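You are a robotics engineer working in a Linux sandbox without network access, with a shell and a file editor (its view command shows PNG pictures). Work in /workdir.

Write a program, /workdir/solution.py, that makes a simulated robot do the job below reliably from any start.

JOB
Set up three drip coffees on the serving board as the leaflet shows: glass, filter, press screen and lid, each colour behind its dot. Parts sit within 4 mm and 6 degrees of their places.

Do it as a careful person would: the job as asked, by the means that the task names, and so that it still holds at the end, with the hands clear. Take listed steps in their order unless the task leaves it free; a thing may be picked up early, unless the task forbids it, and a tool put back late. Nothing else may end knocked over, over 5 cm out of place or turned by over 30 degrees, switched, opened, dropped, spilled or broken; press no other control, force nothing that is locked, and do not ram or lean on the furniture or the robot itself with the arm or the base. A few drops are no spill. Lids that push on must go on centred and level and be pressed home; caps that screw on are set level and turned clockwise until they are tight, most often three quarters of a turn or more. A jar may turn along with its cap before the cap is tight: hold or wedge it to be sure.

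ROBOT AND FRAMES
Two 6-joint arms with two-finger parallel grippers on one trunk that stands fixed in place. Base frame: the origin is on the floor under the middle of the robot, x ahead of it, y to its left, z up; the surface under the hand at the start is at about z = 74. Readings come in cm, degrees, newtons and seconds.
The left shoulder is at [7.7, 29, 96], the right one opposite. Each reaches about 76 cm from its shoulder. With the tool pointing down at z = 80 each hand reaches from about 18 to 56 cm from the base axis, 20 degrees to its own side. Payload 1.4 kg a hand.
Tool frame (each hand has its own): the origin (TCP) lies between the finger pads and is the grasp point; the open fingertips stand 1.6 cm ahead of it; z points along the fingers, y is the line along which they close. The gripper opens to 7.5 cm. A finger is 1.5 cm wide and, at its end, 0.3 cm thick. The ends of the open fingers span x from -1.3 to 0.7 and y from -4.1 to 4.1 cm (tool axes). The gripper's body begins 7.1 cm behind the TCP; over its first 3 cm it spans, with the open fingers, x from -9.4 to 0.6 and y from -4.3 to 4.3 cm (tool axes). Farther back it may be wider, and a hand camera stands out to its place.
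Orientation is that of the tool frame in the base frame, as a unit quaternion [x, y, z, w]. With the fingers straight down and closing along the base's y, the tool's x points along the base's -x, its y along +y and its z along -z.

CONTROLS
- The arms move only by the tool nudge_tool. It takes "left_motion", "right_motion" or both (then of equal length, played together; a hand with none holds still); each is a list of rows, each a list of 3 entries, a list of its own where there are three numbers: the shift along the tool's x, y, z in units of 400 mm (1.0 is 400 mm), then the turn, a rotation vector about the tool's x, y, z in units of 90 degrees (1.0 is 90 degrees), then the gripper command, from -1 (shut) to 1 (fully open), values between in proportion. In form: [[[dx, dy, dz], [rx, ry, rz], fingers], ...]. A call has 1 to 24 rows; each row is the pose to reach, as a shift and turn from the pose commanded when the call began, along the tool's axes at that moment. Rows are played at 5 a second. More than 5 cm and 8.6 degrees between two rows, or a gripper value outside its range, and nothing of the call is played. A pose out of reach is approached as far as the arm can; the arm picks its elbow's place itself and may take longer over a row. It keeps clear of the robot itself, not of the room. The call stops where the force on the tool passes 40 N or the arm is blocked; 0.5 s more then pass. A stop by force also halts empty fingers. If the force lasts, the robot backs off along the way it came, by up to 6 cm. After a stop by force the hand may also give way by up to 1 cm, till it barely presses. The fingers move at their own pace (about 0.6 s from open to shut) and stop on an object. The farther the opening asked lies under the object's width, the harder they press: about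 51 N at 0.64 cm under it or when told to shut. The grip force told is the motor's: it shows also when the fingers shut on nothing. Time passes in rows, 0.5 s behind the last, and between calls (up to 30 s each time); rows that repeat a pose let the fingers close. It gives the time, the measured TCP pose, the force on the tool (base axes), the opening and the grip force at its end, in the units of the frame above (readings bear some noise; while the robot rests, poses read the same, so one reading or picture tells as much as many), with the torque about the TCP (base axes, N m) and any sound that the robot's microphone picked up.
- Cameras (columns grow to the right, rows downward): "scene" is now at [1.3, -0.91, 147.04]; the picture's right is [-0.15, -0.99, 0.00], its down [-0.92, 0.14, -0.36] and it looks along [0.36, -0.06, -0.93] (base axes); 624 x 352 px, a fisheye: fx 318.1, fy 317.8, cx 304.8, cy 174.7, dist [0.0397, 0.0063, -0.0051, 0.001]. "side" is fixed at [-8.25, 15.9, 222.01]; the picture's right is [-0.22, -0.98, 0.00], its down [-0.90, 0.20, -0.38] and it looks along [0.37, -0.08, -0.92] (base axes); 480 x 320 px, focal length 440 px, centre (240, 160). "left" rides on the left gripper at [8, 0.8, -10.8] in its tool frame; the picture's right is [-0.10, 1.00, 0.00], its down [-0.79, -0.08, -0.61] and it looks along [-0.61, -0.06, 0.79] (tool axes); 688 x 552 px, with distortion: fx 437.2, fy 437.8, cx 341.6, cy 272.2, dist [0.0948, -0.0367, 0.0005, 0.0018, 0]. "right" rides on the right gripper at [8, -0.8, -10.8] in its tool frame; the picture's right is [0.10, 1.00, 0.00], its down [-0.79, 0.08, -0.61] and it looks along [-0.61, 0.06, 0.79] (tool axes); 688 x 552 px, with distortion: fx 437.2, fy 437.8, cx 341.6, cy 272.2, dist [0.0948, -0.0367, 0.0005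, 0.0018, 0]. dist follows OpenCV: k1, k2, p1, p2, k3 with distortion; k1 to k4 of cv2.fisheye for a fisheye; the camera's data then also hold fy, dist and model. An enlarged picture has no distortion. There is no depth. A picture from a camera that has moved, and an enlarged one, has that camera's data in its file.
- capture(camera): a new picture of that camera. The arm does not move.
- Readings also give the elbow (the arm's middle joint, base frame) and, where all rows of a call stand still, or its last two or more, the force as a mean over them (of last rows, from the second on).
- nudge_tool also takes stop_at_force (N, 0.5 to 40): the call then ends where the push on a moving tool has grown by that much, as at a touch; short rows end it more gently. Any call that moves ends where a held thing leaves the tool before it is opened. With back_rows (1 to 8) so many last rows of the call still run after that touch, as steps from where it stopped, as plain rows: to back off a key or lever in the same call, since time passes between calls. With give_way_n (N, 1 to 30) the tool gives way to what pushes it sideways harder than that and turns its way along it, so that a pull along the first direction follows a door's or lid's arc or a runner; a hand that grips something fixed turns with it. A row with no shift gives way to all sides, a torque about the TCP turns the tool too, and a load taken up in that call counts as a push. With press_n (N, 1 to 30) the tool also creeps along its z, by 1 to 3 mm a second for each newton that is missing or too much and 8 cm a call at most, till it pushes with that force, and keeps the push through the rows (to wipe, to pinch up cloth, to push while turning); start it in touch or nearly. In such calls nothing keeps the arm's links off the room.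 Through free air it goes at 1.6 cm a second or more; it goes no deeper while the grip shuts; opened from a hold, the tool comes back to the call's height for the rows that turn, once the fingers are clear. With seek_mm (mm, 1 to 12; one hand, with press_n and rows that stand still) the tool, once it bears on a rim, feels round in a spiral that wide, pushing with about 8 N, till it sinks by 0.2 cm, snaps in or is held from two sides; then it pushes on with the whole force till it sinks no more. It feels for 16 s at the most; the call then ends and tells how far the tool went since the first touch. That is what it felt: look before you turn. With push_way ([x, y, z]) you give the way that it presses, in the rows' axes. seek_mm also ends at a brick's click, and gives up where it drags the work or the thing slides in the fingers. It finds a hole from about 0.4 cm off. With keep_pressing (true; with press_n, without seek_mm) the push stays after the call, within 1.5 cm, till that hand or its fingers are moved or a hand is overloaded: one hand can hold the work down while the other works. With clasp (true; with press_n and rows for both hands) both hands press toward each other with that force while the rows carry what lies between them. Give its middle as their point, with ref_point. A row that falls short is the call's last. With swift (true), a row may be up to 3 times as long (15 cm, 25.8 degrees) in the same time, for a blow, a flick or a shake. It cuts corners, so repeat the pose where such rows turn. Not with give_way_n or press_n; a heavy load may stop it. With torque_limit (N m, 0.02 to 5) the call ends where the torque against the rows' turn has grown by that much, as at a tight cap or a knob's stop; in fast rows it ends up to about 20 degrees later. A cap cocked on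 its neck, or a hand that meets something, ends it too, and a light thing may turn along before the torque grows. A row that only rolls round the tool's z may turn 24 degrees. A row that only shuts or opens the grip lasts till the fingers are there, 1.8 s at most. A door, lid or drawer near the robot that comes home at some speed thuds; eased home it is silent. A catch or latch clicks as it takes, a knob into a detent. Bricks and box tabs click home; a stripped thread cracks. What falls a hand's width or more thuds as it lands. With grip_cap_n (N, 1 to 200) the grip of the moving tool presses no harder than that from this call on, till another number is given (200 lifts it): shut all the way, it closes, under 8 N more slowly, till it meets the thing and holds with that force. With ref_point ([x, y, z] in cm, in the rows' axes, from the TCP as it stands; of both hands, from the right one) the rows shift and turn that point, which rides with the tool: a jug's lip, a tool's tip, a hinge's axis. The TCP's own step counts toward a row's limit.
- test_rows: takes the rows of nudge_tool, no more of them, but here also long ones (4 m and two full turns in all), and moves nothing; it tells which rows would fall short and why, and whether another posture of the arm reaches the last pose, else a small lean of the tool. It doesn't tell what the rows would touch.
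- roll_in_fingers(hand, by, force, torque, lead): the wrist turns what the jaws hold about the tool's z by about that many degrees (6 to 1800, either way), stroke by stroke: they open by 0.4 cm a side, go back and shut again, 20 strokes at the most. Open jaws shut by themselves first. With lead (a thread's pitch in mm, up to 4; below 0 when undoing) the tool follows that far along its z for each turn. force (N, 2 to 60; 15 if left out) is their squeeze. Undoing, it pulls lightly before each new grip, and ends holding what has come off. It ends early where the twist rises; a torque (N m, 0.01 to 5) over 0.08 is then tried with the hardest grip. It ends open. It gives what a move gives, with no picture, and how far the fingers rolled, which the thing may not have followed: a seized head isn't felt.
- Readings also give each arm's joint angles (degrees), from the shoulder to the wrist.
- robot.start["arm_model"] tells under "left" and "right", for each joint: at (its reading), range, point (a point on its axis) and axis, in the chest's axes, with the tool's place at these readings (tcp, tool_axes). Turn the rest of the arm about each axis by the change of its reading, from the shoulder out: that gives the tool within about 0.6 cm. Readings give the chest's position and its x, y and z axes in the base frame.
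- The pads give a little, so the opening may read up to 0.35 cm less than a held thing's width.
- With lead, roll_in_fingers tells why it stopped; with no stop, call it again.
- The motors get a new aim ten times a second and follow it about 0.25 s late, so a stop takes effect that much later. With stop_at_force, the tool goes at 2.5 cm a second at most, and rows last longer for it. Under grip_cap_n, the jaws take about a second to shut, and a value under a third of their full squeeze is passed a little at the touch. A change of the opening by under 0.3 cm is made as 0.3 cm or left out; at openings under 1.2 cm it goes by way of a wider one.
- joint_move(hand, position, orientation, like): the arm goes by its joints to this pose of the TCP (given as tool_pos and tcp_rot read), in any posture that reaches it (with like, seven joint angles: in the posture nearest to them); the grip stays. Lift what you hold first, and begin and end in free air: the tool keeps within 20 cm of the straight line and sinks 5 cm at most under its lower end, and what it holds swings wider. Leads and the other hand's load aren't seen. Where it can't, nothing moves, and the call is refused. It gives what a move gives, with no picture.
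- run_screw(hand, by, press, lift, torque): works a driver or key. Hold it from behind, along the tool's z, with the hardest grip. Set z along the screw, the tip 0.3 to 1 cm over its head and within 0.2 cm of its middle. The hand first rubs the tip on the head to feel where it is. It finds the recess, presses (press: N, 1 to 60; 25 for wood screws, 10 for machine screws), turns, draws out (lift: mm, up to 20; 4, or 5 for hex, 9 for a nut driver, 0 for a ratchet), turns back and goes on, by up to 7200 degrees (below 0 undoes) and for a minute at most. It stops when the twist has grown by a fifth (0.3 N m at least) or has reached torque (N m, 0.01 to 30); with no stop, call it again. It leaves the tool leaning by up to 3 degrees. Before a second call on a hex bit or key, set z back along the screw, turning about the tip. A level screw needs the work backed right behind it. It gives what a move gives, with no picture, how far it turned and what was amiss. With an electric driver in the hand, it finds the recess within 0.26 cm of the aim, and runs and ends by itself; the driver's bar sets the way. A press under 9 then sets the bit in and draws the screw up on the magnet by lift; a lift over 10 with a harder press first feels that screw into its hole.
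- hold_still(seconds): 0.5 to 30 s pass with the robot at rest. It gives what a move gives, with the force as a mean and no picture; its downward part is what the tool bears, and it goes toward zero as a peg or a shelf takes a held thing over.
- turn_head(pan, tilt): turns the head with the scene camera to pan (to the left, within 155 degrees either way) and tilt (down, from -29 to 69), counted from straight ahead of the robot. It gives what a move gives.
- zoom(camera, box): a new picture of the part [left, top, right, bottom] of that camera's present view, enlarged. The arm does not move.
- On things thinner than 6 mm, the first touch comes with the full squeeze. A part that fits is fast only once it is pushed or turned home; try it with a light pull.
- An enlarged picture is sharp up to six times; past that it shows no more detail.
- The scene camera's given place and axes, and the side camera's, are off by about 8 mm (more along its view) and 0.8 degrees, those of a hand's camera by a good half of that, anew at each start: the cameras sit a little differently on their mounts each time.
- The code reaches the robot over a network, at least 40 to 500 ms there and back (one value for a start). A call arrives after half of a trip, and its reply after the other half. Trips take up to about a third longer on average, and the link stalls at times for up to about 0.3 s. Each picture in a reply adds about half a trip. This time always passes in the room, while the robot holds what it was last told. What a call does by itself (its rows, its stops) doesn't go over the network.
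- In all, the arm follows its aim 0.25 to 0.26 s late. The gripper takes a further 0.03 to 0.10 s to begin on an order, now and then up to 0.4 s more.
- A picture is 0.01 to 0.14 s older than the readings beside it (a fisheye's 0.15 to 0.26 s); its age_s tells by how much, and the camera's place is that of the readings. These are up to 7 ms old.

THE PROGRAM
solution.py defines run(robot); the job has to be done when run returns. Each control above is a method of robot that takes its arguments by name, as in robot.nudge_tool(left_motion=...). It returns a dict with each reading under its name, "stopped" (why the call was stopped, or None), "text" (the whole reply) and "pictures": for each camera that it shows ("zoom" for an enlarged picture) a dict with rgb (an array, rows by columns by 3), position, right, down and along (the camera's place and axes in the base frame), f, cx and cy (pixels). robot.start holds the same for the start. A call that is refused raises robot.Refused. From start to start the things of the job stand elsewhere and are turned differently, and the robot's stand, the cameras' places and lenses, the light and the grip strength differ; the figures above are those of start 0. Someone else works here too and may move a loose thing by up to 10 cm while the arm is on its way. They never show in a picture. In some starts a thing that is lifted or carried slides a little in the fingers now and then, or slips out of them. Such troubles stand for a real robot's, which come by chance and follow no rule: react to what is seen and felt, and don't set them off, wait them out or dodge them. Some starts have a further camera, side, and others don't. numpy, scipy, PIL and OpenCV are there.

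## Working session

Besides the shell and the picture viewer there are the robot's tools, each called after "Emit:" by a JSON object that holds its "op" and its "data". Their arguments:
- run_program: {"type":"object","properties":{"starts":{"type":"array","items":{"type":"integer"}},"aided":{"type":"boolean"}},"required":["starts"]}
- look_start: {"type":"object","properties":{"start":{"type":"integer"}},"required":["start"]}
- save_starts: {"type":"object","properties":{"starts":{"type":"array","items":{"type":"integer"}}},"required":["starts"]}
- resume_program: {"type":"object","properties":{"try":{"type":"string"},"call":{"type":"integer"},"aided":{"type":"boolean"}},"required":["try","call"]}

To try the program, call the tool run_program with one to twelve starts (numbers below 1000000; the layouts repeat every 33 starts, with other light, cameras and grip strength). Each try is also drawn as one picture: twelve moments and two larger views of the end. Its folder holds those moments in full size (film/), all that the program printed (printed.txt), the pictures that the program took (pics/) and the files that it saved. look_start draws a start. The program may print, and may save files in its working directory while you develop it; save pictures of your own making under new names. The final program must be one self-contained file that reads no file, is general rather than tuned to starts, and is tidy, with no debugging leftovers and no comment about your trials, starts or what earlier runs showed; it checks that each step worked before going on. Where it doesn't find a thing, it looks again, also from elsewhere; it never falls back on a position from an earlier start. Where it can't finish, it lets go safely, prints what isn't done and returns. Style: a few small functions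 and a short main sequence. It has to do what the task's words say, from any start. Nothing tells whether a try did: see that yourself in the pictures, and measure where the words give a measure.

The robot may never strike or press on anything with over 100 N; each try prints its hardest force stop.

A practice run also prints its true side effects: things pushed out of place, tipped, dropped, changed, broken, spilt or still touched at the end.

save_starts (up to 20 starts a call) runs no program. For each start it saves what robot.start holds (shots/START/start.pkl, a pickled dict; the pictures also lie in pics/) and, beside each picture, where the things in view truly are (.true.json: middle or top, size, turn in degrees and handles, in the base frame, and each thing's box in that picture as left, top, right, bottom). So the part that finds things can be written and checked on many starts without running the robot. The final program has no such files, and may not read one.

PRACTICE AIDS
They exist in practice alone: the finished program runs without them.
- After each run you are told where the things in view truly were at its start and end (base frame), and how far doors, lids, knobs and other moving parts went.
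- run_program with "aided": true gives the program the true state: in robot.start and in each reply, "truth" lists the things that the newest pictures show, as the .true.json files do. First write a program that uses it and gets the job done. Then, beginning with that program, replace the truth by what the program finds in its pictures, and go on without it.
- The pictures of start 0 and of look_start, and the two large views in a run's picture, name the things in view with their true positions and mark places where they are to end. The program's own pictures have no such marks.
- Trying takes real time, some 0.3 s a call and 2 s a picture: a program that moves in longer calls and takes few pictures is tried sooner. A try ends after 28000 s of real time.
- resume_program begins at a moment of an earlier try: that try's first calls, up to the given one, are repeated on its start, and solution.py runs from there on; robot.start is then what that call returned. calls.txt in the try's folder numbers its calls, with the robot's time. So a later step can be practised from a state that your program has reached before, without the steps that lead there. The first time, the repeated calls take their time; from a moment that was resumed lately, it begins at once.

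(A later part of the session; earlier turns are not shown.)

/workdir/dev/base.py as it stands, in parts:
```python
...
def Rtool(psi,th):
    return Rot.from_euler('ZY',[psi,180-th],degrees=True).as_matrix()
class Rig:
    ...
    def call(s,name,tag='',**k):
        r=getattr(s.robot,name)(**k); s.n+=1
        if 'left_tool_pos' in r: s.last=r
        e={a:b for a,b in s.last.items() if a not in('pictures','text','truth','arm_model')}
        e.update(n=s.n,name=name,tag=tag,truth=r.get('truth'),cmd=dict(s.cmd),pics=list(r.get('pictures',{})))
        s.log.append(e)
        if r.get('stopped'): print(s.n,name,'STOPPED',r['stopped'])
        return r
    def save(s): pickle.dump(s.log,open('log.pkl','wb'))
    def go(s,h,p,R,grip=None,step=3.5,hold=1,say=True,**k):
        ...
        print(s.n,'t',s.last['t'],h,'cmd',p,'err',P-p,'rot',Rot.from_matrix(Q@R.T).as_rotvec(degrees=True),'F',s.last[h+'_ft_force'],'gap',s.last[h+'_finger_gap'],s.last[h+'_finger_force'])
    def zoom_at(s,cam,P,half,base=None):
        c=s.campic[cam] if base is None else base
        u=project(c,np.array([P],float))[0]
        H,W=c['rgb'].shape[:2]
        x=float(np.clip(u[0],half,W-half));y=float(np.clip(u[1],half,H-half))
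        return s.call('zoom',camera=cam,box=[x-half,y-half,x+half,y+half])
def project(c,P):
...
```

View /workdir/tmp/m.png

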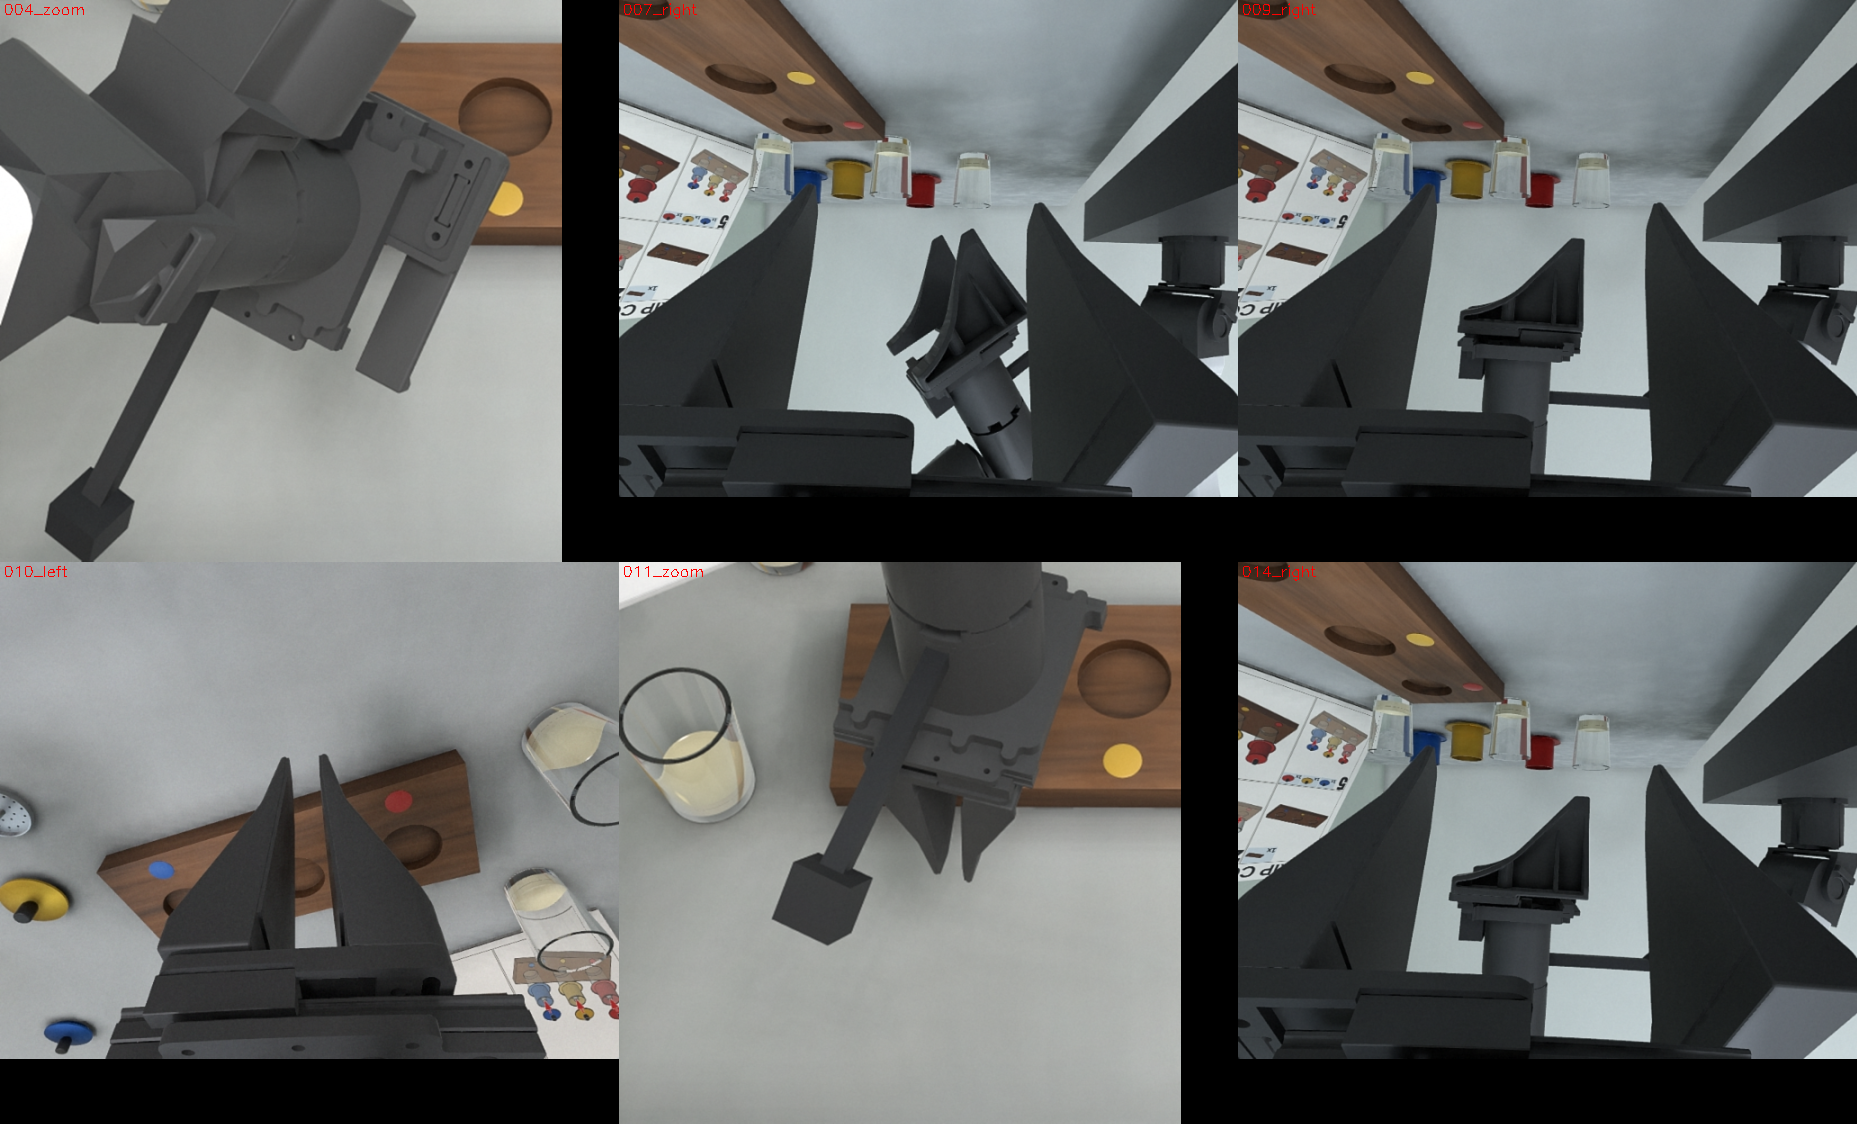

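View /workdir/tmp/m2.png

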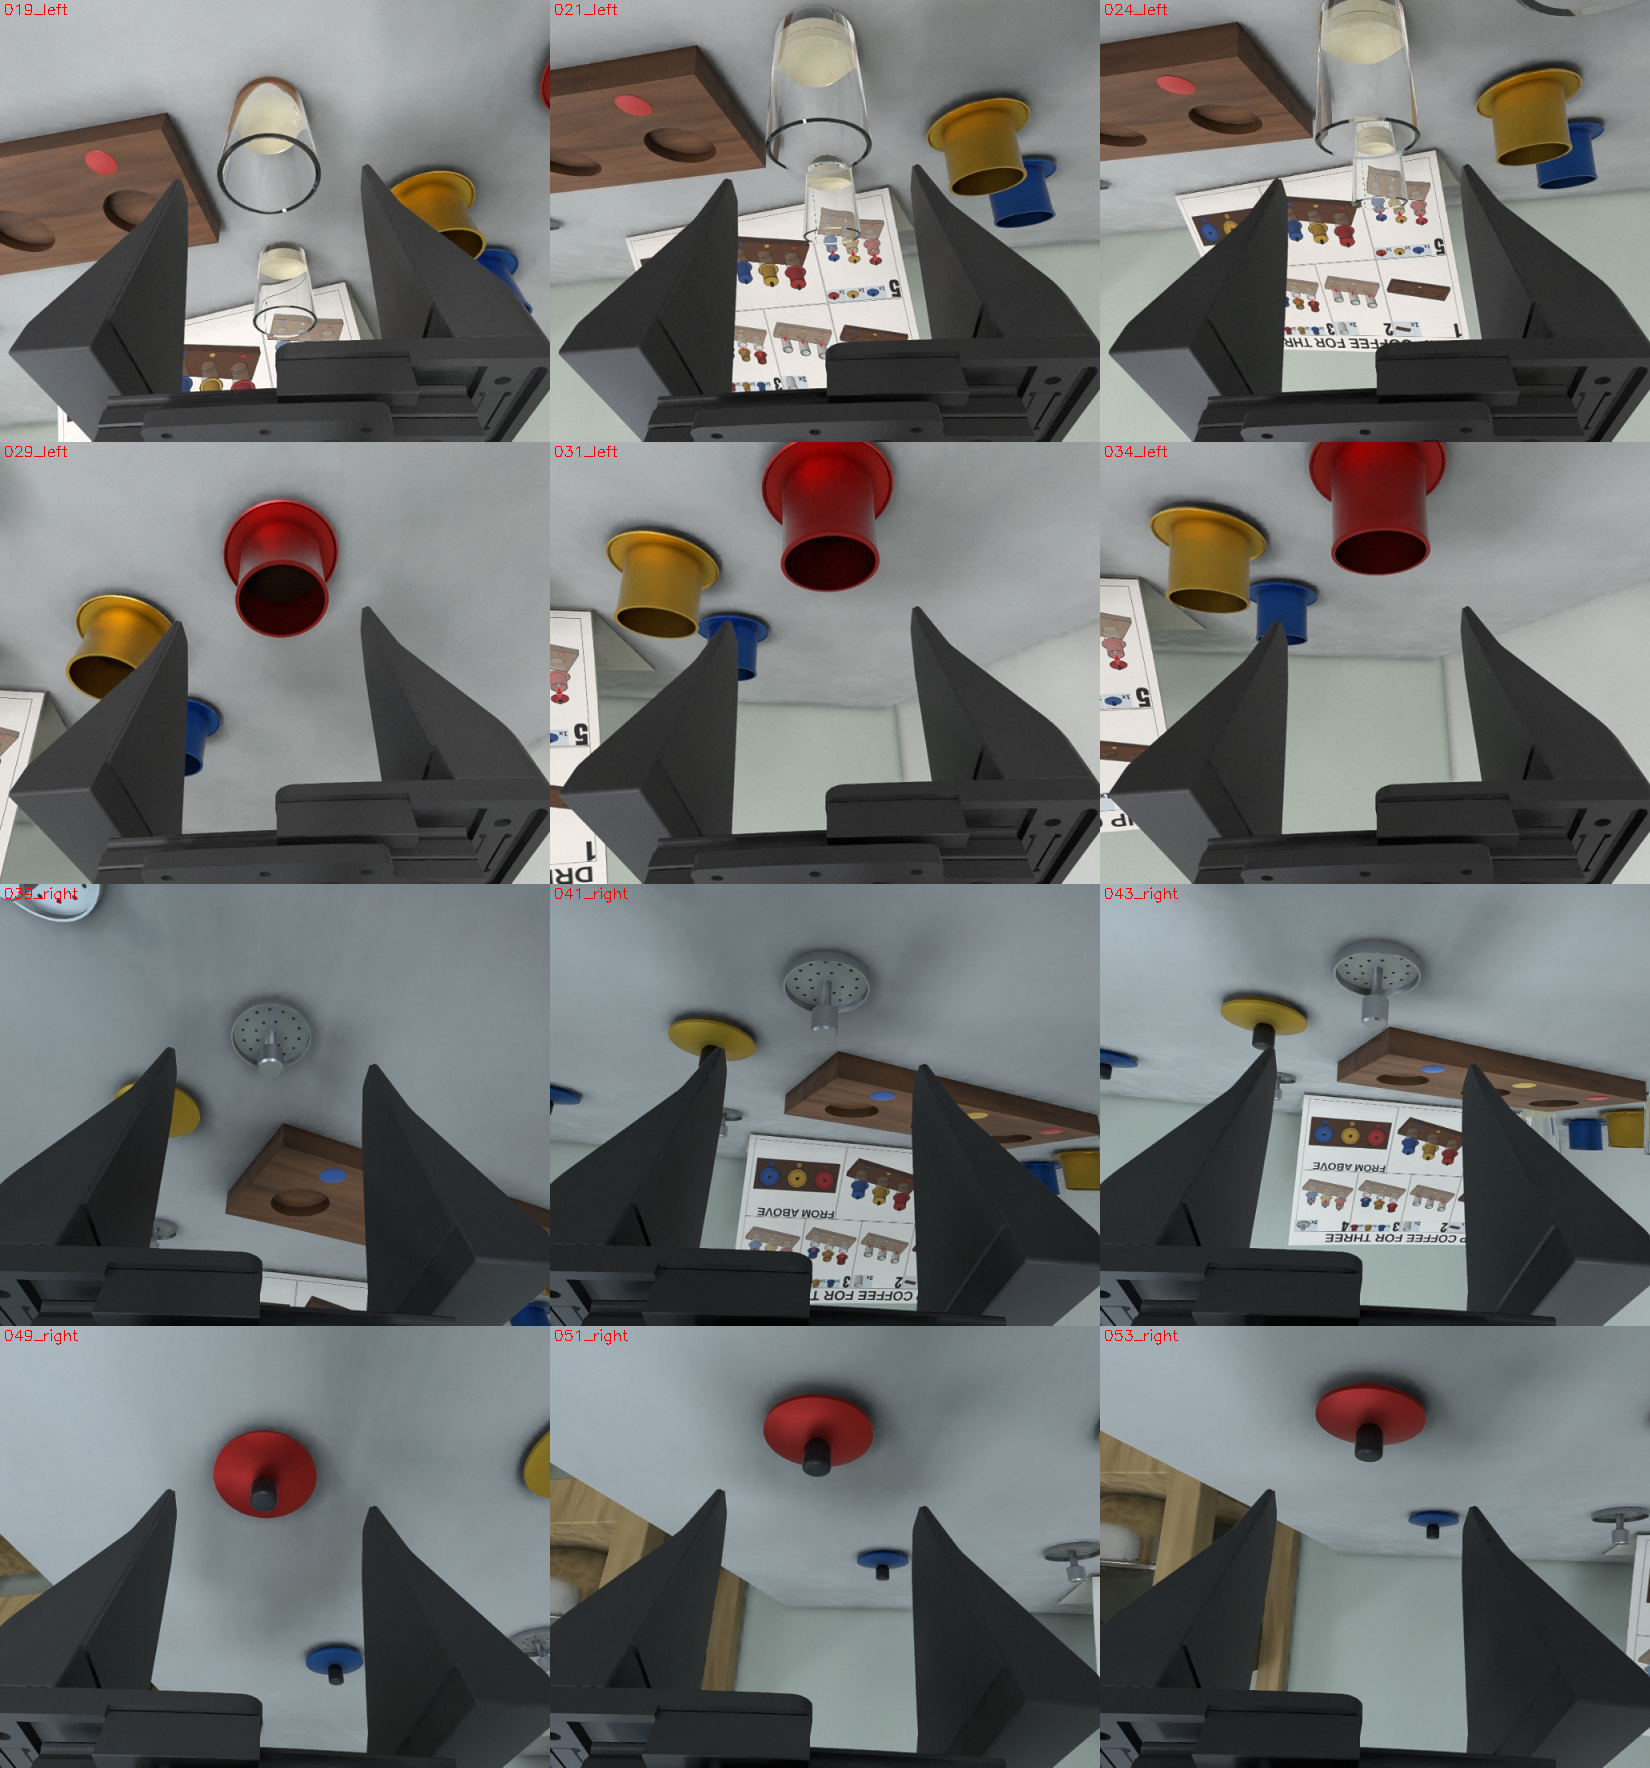

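```bash
cd /workdir; cat > dev/tools.py <<'E'
import numpy as np,cv2,json,pickle,glob,os
from scipy.spatial.transform import Rotation as Rot
np.set_printoptions(precision=2,suppress=True,linewidth=170)
def load(f):
    c=json.load(open(f[:-4]+'.json'))
    for k in('position','right','down','along','dist'):
        if k in c:c[k]=np.array(c[k],float)
    c['rgb']=cv2.imread(f)[:,:,::-1].copy();return c
def axes(c):
    R=np.array([c['right'],c['down'],c['along']]).T
    u,_,v=np.linalg.svd(R);return u@v
def projc(c,X):
    x,y=X[...,0]/X[...,2],X[...,1]/X[...,2]
    if c.get('model')=='fisheye':
        r=np.hypot(x,y)+1e-9;t=np.arctan(r);k=c['dist']
        f=t*(1+k[0]*t**2+k[1]*t**4+k[2]*t**6+k[3]*t**8)/r;x,y=x*f,y*f
    elif c.get('model')=='radial':
        k1,k2,p1,p2,k3=c['dist'];r2=x*x+y*y;f=1+k1*r2+k2*r2**2+k3*r2**3
        x,y=x*f+2*p1*x*y+p2*(r2+2*x*x),y*f+p1*(r2+2*y*y)+2*p2*x*y
    return np.stack([x*c['f']+c['cx'],y*c.get('fy',c['f'])+c['cy']],-1)
def proj(c,P): return projc(c,(np.asarray(P,float)-c['position'])@axes(c))
def circle(r,z,c=(0,0),n=90):
    a=np.linspace(0,2*np.pi,n,endpoint=False)
    return np.c_[c[0]+r*np.cos(a),c[1]+r*np.sin(a),np.full(n,z)]
def crop(im,cx,cy,h,out=500,pts=None,flip=False):
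    s=out/(2*h);M=np.array([[s,0,-(cx-h)*s],[0,s,-(cy-h)*s]])
    o=cv2.warpAffine(np.ascontiguousarray(im[:,:,::-1]),M,(out,out),flags=cv2.INTER_CUBIC)
    if pts is not None:
        for p in pts:
            q=M@[p[0],p[1],1]
            if np.all(np.abs(q)<5000): cv2.circle(o,(int(q[0]*16),int(q[1]*16)),14,(0,255,0),-1,cv2.LINE_AA,4)
    return o[::-1,::-1].copy() if flip else o
def mont(ims,cols,out):
    H=max(i.shape[0] for i in ims);W=max(i.shape[1] for i in ims);rows=(len(ims)+cols-1)//cols
    o=np.zeros((rows*H,cols*W,3),np.uint8)
    for k,i in enumerate(ims): o[k//cols*H:k//cols*H+i.shape[0],k%cols*W:k%cols*W+i.shape[1]]=i
    cv2.imwrite(out,o)
E
cat > tmp/a.py <<'E'
import sys;sys.path.insert(0,'dev')
from tools import *
P='runs/004_start2/pics/'
ims=[]
for f,xy,cs in (('019_left',(44,24.8),[(2.9,7.5),(2.45,0)]),('021_left',(44,24.8),[(2.9,7.5),(2.45,0)]),('029_left',(44.9,45.7),[(2.7,5.8),(3.9,.8)]),('031_left',(44.9,45.7),[(2.7,5.8),(3.9,.8)]),
  ('039_right',(35.6,-18.2),[(2.3,.5),(.65,3.2)]),('041_right',(35.6,-18.2),[(2.3,.5),(.65,3.2)]),('049_right',(43.7,-39.1),[(2.9,.6),(.65,2.8)]),('051_right',(43.7,-39.1),[(2.9,.6),(.65,2.8)])):
    c=load(P+f+'.png');u=np.vstack([proj(c,circle(r,74+z,xy,50)) for r,z in cs]);m=(u.max(0)+u.min(0))/2
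    ims.append(crop(c['rgb'],*m,np.ptp(u,axis=0).max()/2+30,420,u,True))
mont(ims,4,'tmp/m.png')
E
python3 tmp/a.py
```

```text
(no output)
```

View /workdir/tmp/m.png

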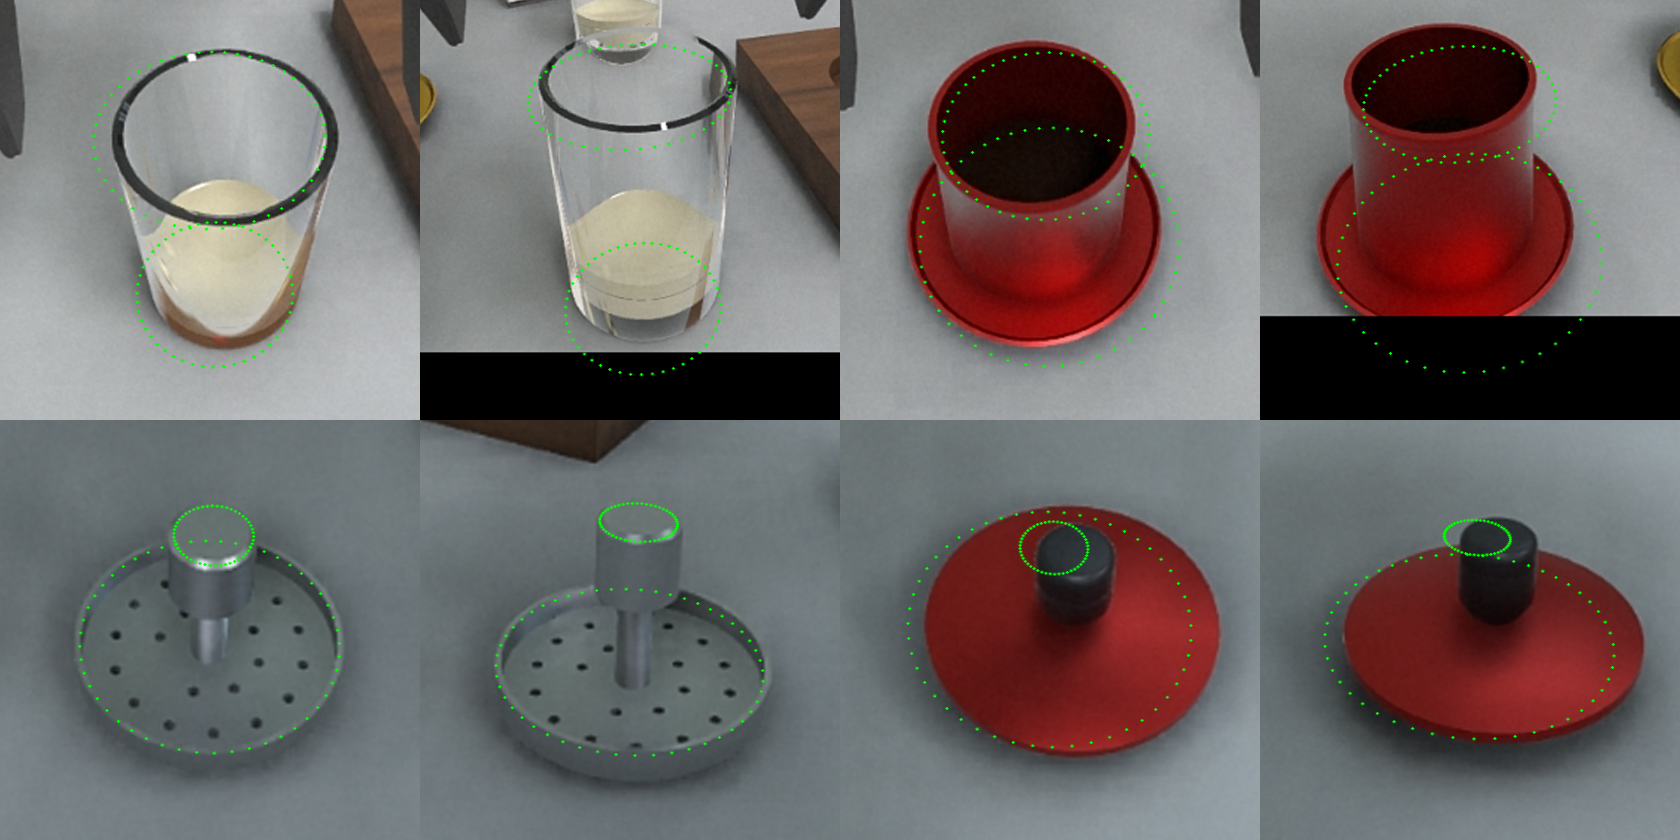

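```bash
cd /workdir; python3 - <<'E'
s=open('dev/base.py').read()
s=s.replace("        s.log.append(e)\n","        e['pictures']={c:dict(p,rgb=cv2.imencode('.png',p['rgb'])[1]) for c,p in r.get('pictures',{}).items()}\n        s.log.append(e)\n")
s=s.replace("return s.call('zoom',camera=cam,","return s.call('zoom',tag=tag,camera=cam,").replace("half,base=None)","half,base=None,tag='')")
open('dev/base.py','w').write(s)
E
cat >> dev/tools.py <<'E'
def loadlog(d):
    L=pickle.load(open(d+'/log.pkl','rb'))
    for e in L:
        for c,p in e['pictures'].items(): p['rgb']=cv2.imdecode(p['rgb'],1)
    return L
E
cat > dev/e2.py <<'E'
def run(robot):
    g=Rig(robot)
    r=g.call('turn_head',pan=0,tilt=62)
    sc=g.call('capture',camera='scene',tag='scene')['pictures']['scene']
    g.zoom_at('scene',[48.7,2,76],75,sc,tag='board')
    for y in(-8,2,12): g.zoom_at('scene',[48.7,y,76],32,sc,tag='board')
    home={'left':([25,38,97],Rtool(0,25)),'right':([25,-38,97],Rtool(0,25))}
    for name,h,P,z,mid in (('glass','left',(44.0,24.8),79.5,-1.8),('filter','left',(44.9,45.7),78.3,-1.4),('screen','right',(35.6,-18.2),77.4,-1.6),('lid','right',(43.7,-39.1),77.0,-1.5)):
        o='right' if h=='left' else 'left';sg=1 if h=='left' else -1
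        sh=np.array([6,30*sg]);d=np.array(P)-sh;psi=np.degrees(np.arctan2(d[1],d[0]));u=d/np.linalg.norm(d)
        R=Rtool(psi,25)
        g.go(h,[*(P-u*0),93],R,grip=1)
        g.go(h,[*P,z],R,step=2)
        g.call('capture',camera=h,tag=name+' pre')
        g.go(h,[*P,z],R,grip=-1,hold=6,grip_cap_n=20)
        g.call('capture',camera=h,tag=name+' shut')
        g.go(h,[*P,93],R,step=2)
        g.call('capture',camera=h,tag=name+' up')
        g.go(h,[35,6*sg,97],Rtool(-20*sg,25))
        for th,dz,back in((53,0,9),(70,-3,9),(35,3,9)):
            v=np.array([np.cos(np.radians(70)),sg*np.sin(np.radians(70)),0])
            g.go(o,np.array([35,6*sg,97+mid+dz-.5])-v*back,Rtool(70*sg,th))
            c=g.call('capture',camera=o,tag=name+' seen')['pictures'][o]
            g.zoom_at(o,[35,6*sg,97+mid],110 if h=='left' else 85,c,tag=name+' zoom')
        g.go(o,*home[o])
        g.go(h,[*P,93],R)
        g.go(h,[*P,z],R,step=2)
        g.go(h,[*P,z],R,grip=1,hold=4)
        g.go(h,[*P,93],R,step=2)
        g.go(h,*home[h])
    g.save()
E
cat dev/base.py dev/e2.py > solution.py
```

```text
(no output)
```

Emit:
{"op": "run_program", "data": {"starts": [2], "aided": true}}

```text
start 2: the program ran to its end; ended at 192 s after 98 calls; force stops 0; side effects: none; picture: runs/005_start2/film.png
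truly, at the start (base frame, cm): coffee glass middle [44.0, 24.8, 77.8], turned -98.0 degrees; coffee filter middle [44.9, 45.7, 76.9], turned -93.0 degrees; press screen middle [35.6, -18.2, 75.6], turned -126.0 degrees; filter lid middle [43.7, -39.1, 75.4], turned -70.0 degrees; coffee glass middle [60.6, 22.6, 77.8], turned -115.0 degrees; coffee filter middle [55.4, 36.1, 76.9], turned -91.0 degrees; press screen middle [65.7, -18.1, 75.6], turned -116.0 degrees; filter lid middle [44.8, -22.6, 75.4], turned -102.0 degrees; coffee glass middle [33.7, 33.1, 77.8], turned -74.0 degrees; coffee filter middle [66.6, 42.1, 76.9], turned -102.0 degrees; press screen middle [32.1, -29.9, 75.6], turned -77.0 degrees; filter lid middle [67.3, -36.2, 75.4], turned -100.0 degrees
truly, at the end (base frame, cm): coffee glass middle [43.9, 25.1, 77.8], turned -100.0 degrees; coffee filter middle [45.0, 45.3, 76.9], turned -94.0 degrees; press screen middle [35.7, -18.3, 75.6], turned -126.0 degrees; filter lid middle [43.8, -39.0, 75.4], turned -70.0 degrees; coffee glass middle [60.6, 22.6, 77.8], turned -115.0 degrees; coffee filter middle [55.4, 36.1, 76.9], turned -91.0 degrees; press screen middle [65.7, -18.1, 75.6], turned -116.0 degrees; filter lid middle [44.8, -22.6, 75.4], turned -102.0 degrees; coffee glass middle [33.7, 33.1, 77.8], turned -74.0 degrees; coffee filter middle [66.6, 42.1, 76.9], turned -102.0 degrees; press screen middle [32.1, -29.9, 75.6], turned -77.0 degrees; filter lid middle [67.3, -36.2, 75.4], turned -100.0 degrees
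 left cmd [31.92  2.46 97.9 ] err [-0.06 -0.02 -0.07] rot [-0.03  0.06 -0.03] F [-2.6, 3.2, -2.3] gap 7.49 0.0
70 t 130.3 left cmd [25. 38. 97.] err [-0.08  0.07  0.08] rot [ 0.14  0.04 -0.09] F [1.1, 0.2, 0.9] gap 7.49 0.0
71 t 132.2 right cmd [ 35.6 -18.2  93. ] err [-0.05 -0.06 -0.14] rot [-0.27 -0.1  -0.19] F [2.0, 1.0, 0.6] gap 1.29 17.7
72 t 135.0 right cmd [ 35.6 -18.2  77.4] err [-0.03  0.04  0.02] rot [-0.14 -0.33 -0.05] F [-0.7, -0.5, 2.8] gap 1.29 17.6
73 t 137.4 right cmd [ 35.6 -18.2  77.4] err [-0.05  0.09 -0.02] rot [-0.14 -0.33 -0.05] F [-1.5, -1.2, 1.0] gap 7.49 0.0
74 t 140.2 right cmd [ 35.6 -18.2  93. ] err [-0.02  0.03  0.07] rot [-0.21  0.03 -0.05] F [-5.9, -2.3, -2.7] gap 7.49 0.0
75 t 142.8 right cmd [ 25. -38.  97.] err [ 0.09 -0.01 -0.1 ] rot [-0.09  0.04 -0.14] F [-1.3, 0.1, -1.6] gap 7.49 0.1
76 t 145.2 right cmd [ 43.7 -39.1  93. ] err [ 0.01 -0.04  0.08] rot [0.01 0.   0.28] F [-0.6, -1.4, 0.5] gap 7.49 0.0
77 t 147.9 right cmd [ 43.7 -39.1  77. ] err [0.09 0.05 0.07] rot [0.01 0.   0.28] F [0.1, -0.1, 2.5] gap 7.49 0.0
79 t 155.2 right cmd [ 43.7 -39.1  77. ] err [ 0.04 -0.04  0.02] rot [-0.23 -0.08  0.24] F [1.2, -0.5, 0.2] gap 1.4 16.6
81 t 158.7 right cmd [ 43.7 -39.1  93. ] err [-0.07  0.06 -0.15] rot [-0.18  0.14  0.12] F [-0.7, 0.1, -1.7] gap 1.4 16.6
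83 t 162.6 right cmd [35. -6. 97.] err [ 0.04  0.1  -0.04] rot [ 0.08 -0.09 -0.04] F [0.5, -0.4, -0.2] gap 1.4 16.8
84 t 165.9 left cmd [31.92  2.46 95.  ] err [ 0.04  0.02 -0.13] rot [0.11 0.11 0.25] F [-3.6, 1.7, -1.2] gap 7.49 0.2
87 t 169.1 left cmd [31.92  2.46 92.  ] err [ 0.06 -0.06 -0.01] rot [ 0.29 -0.26  0.3 ] F [-0.6, -0.3, 1.9] gap 7.49 0.0
90 t 173.0 left cmd [31.92  2.46 98.  ] err [-0.06 -0.03 -0.07] rot [-0.19  0.08  0.11] F [-3.8, 3.6, -3.0] gap 7.49 0.0
93 t 177.8 left cmd [25. 38. 97.] err [ 0.08 -0.03 -0.03] rot [ 0.27 -0.18 -0.17] F [-1.8, -1.7, -1.1] gap 7.49 0.2
94 t 181.0 right cmd [ 43.7 -39.1  93. ] err [-0.02 -0.06 -0.07] rot [-0.32 -0.09  0.09] F [-2.6, 2.4, -1.0] gap 1.4 16.8
95 t 183.8 right cmd [ 43.7 -39.1  77. ] err [ 0.   -0.04  0.07] rot [-0.32 -0.09  0.09] F [0.6, -1.1, 1.2] gap 1.4 17.0
96 t 186.1 right cmd [ 43.7 -39.1  77. ] err [ 0.07 -0.01  0.03] rot [0.03 0.   0.17] F [0.1, -0.5, 0.6] gap 7.49 0.0
97 t 188.9 right cmd [ 43.7 -39.1  93. ] err [-0.01  0.04 -0.07] rot [0.04 0.11 0.17] F [-0.3, -0.6, -2.4] gap 7.49 0.0
98 t 191.3 right cmd [ 25. -38.  97.] err [ 0.09 -0.09 -0.02] rot [ 0.07 -0.18 -0.34] F [0.8, -0.9, 0.7] gap 7.49 0.0
```

```bash
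cd /workdir; cat > tmp/a.py <<'E'
import sys;sys.path.insert(0,'dev')
from tools import *
L=loadlog('runs/005_start2')
ims=[]
for e in L:
    if e['tag'].endswith('zoom'):
        ims.append(cv2.resize(e['pictures']['zoom']['rgb'][::-1,::-1,::-1],(460,460),interpolation=cv2.INTER_AREA))
    if e['tag'].endswith('up'): print(e['tag'],e['left_finger_gap'],e['right_finger_gap'],[ (t['name'],t['centre'],t['tilt']) for t in e['truth']['things' if isinstance(e['truth'],dict) else slice(None)] if t['centre'][2]>82] if e['truth'] else None)
ims=[ims[j*3+i] for i in range(3) for j in range(4)]
mont(ims,4,'tmp/m.png')
ims=[cv2.resize(list(e['pictures'].values())[0]['rgb'][::-1,::-1,::-1],None,fx=.65,fy=.65,interpolation=cv2.INTER_AREA) for t in('shut','up') for e in L if e['tag'].endswith(t)]
mont(ims,4,'tmp/m2.png')
E
python3 tmp/a.py
```

```text
glass up 5.5 7.49 [('coffee glass', [43.8, 25.0, 91.0], 0), ('leaflet', [79.7, 10.0, 87.3], 0)]
filter up 5.34 7.49 [('coffee filter', [45.0, 45.2, 91.4], 0)]
screen up 7.49 1.29 [('press screen', [35.6, -18.4, 91.0], 0)]
lid up 7.49 1.4 [('filter lid', [43.7, -39.0, 91.2], 1)]
```

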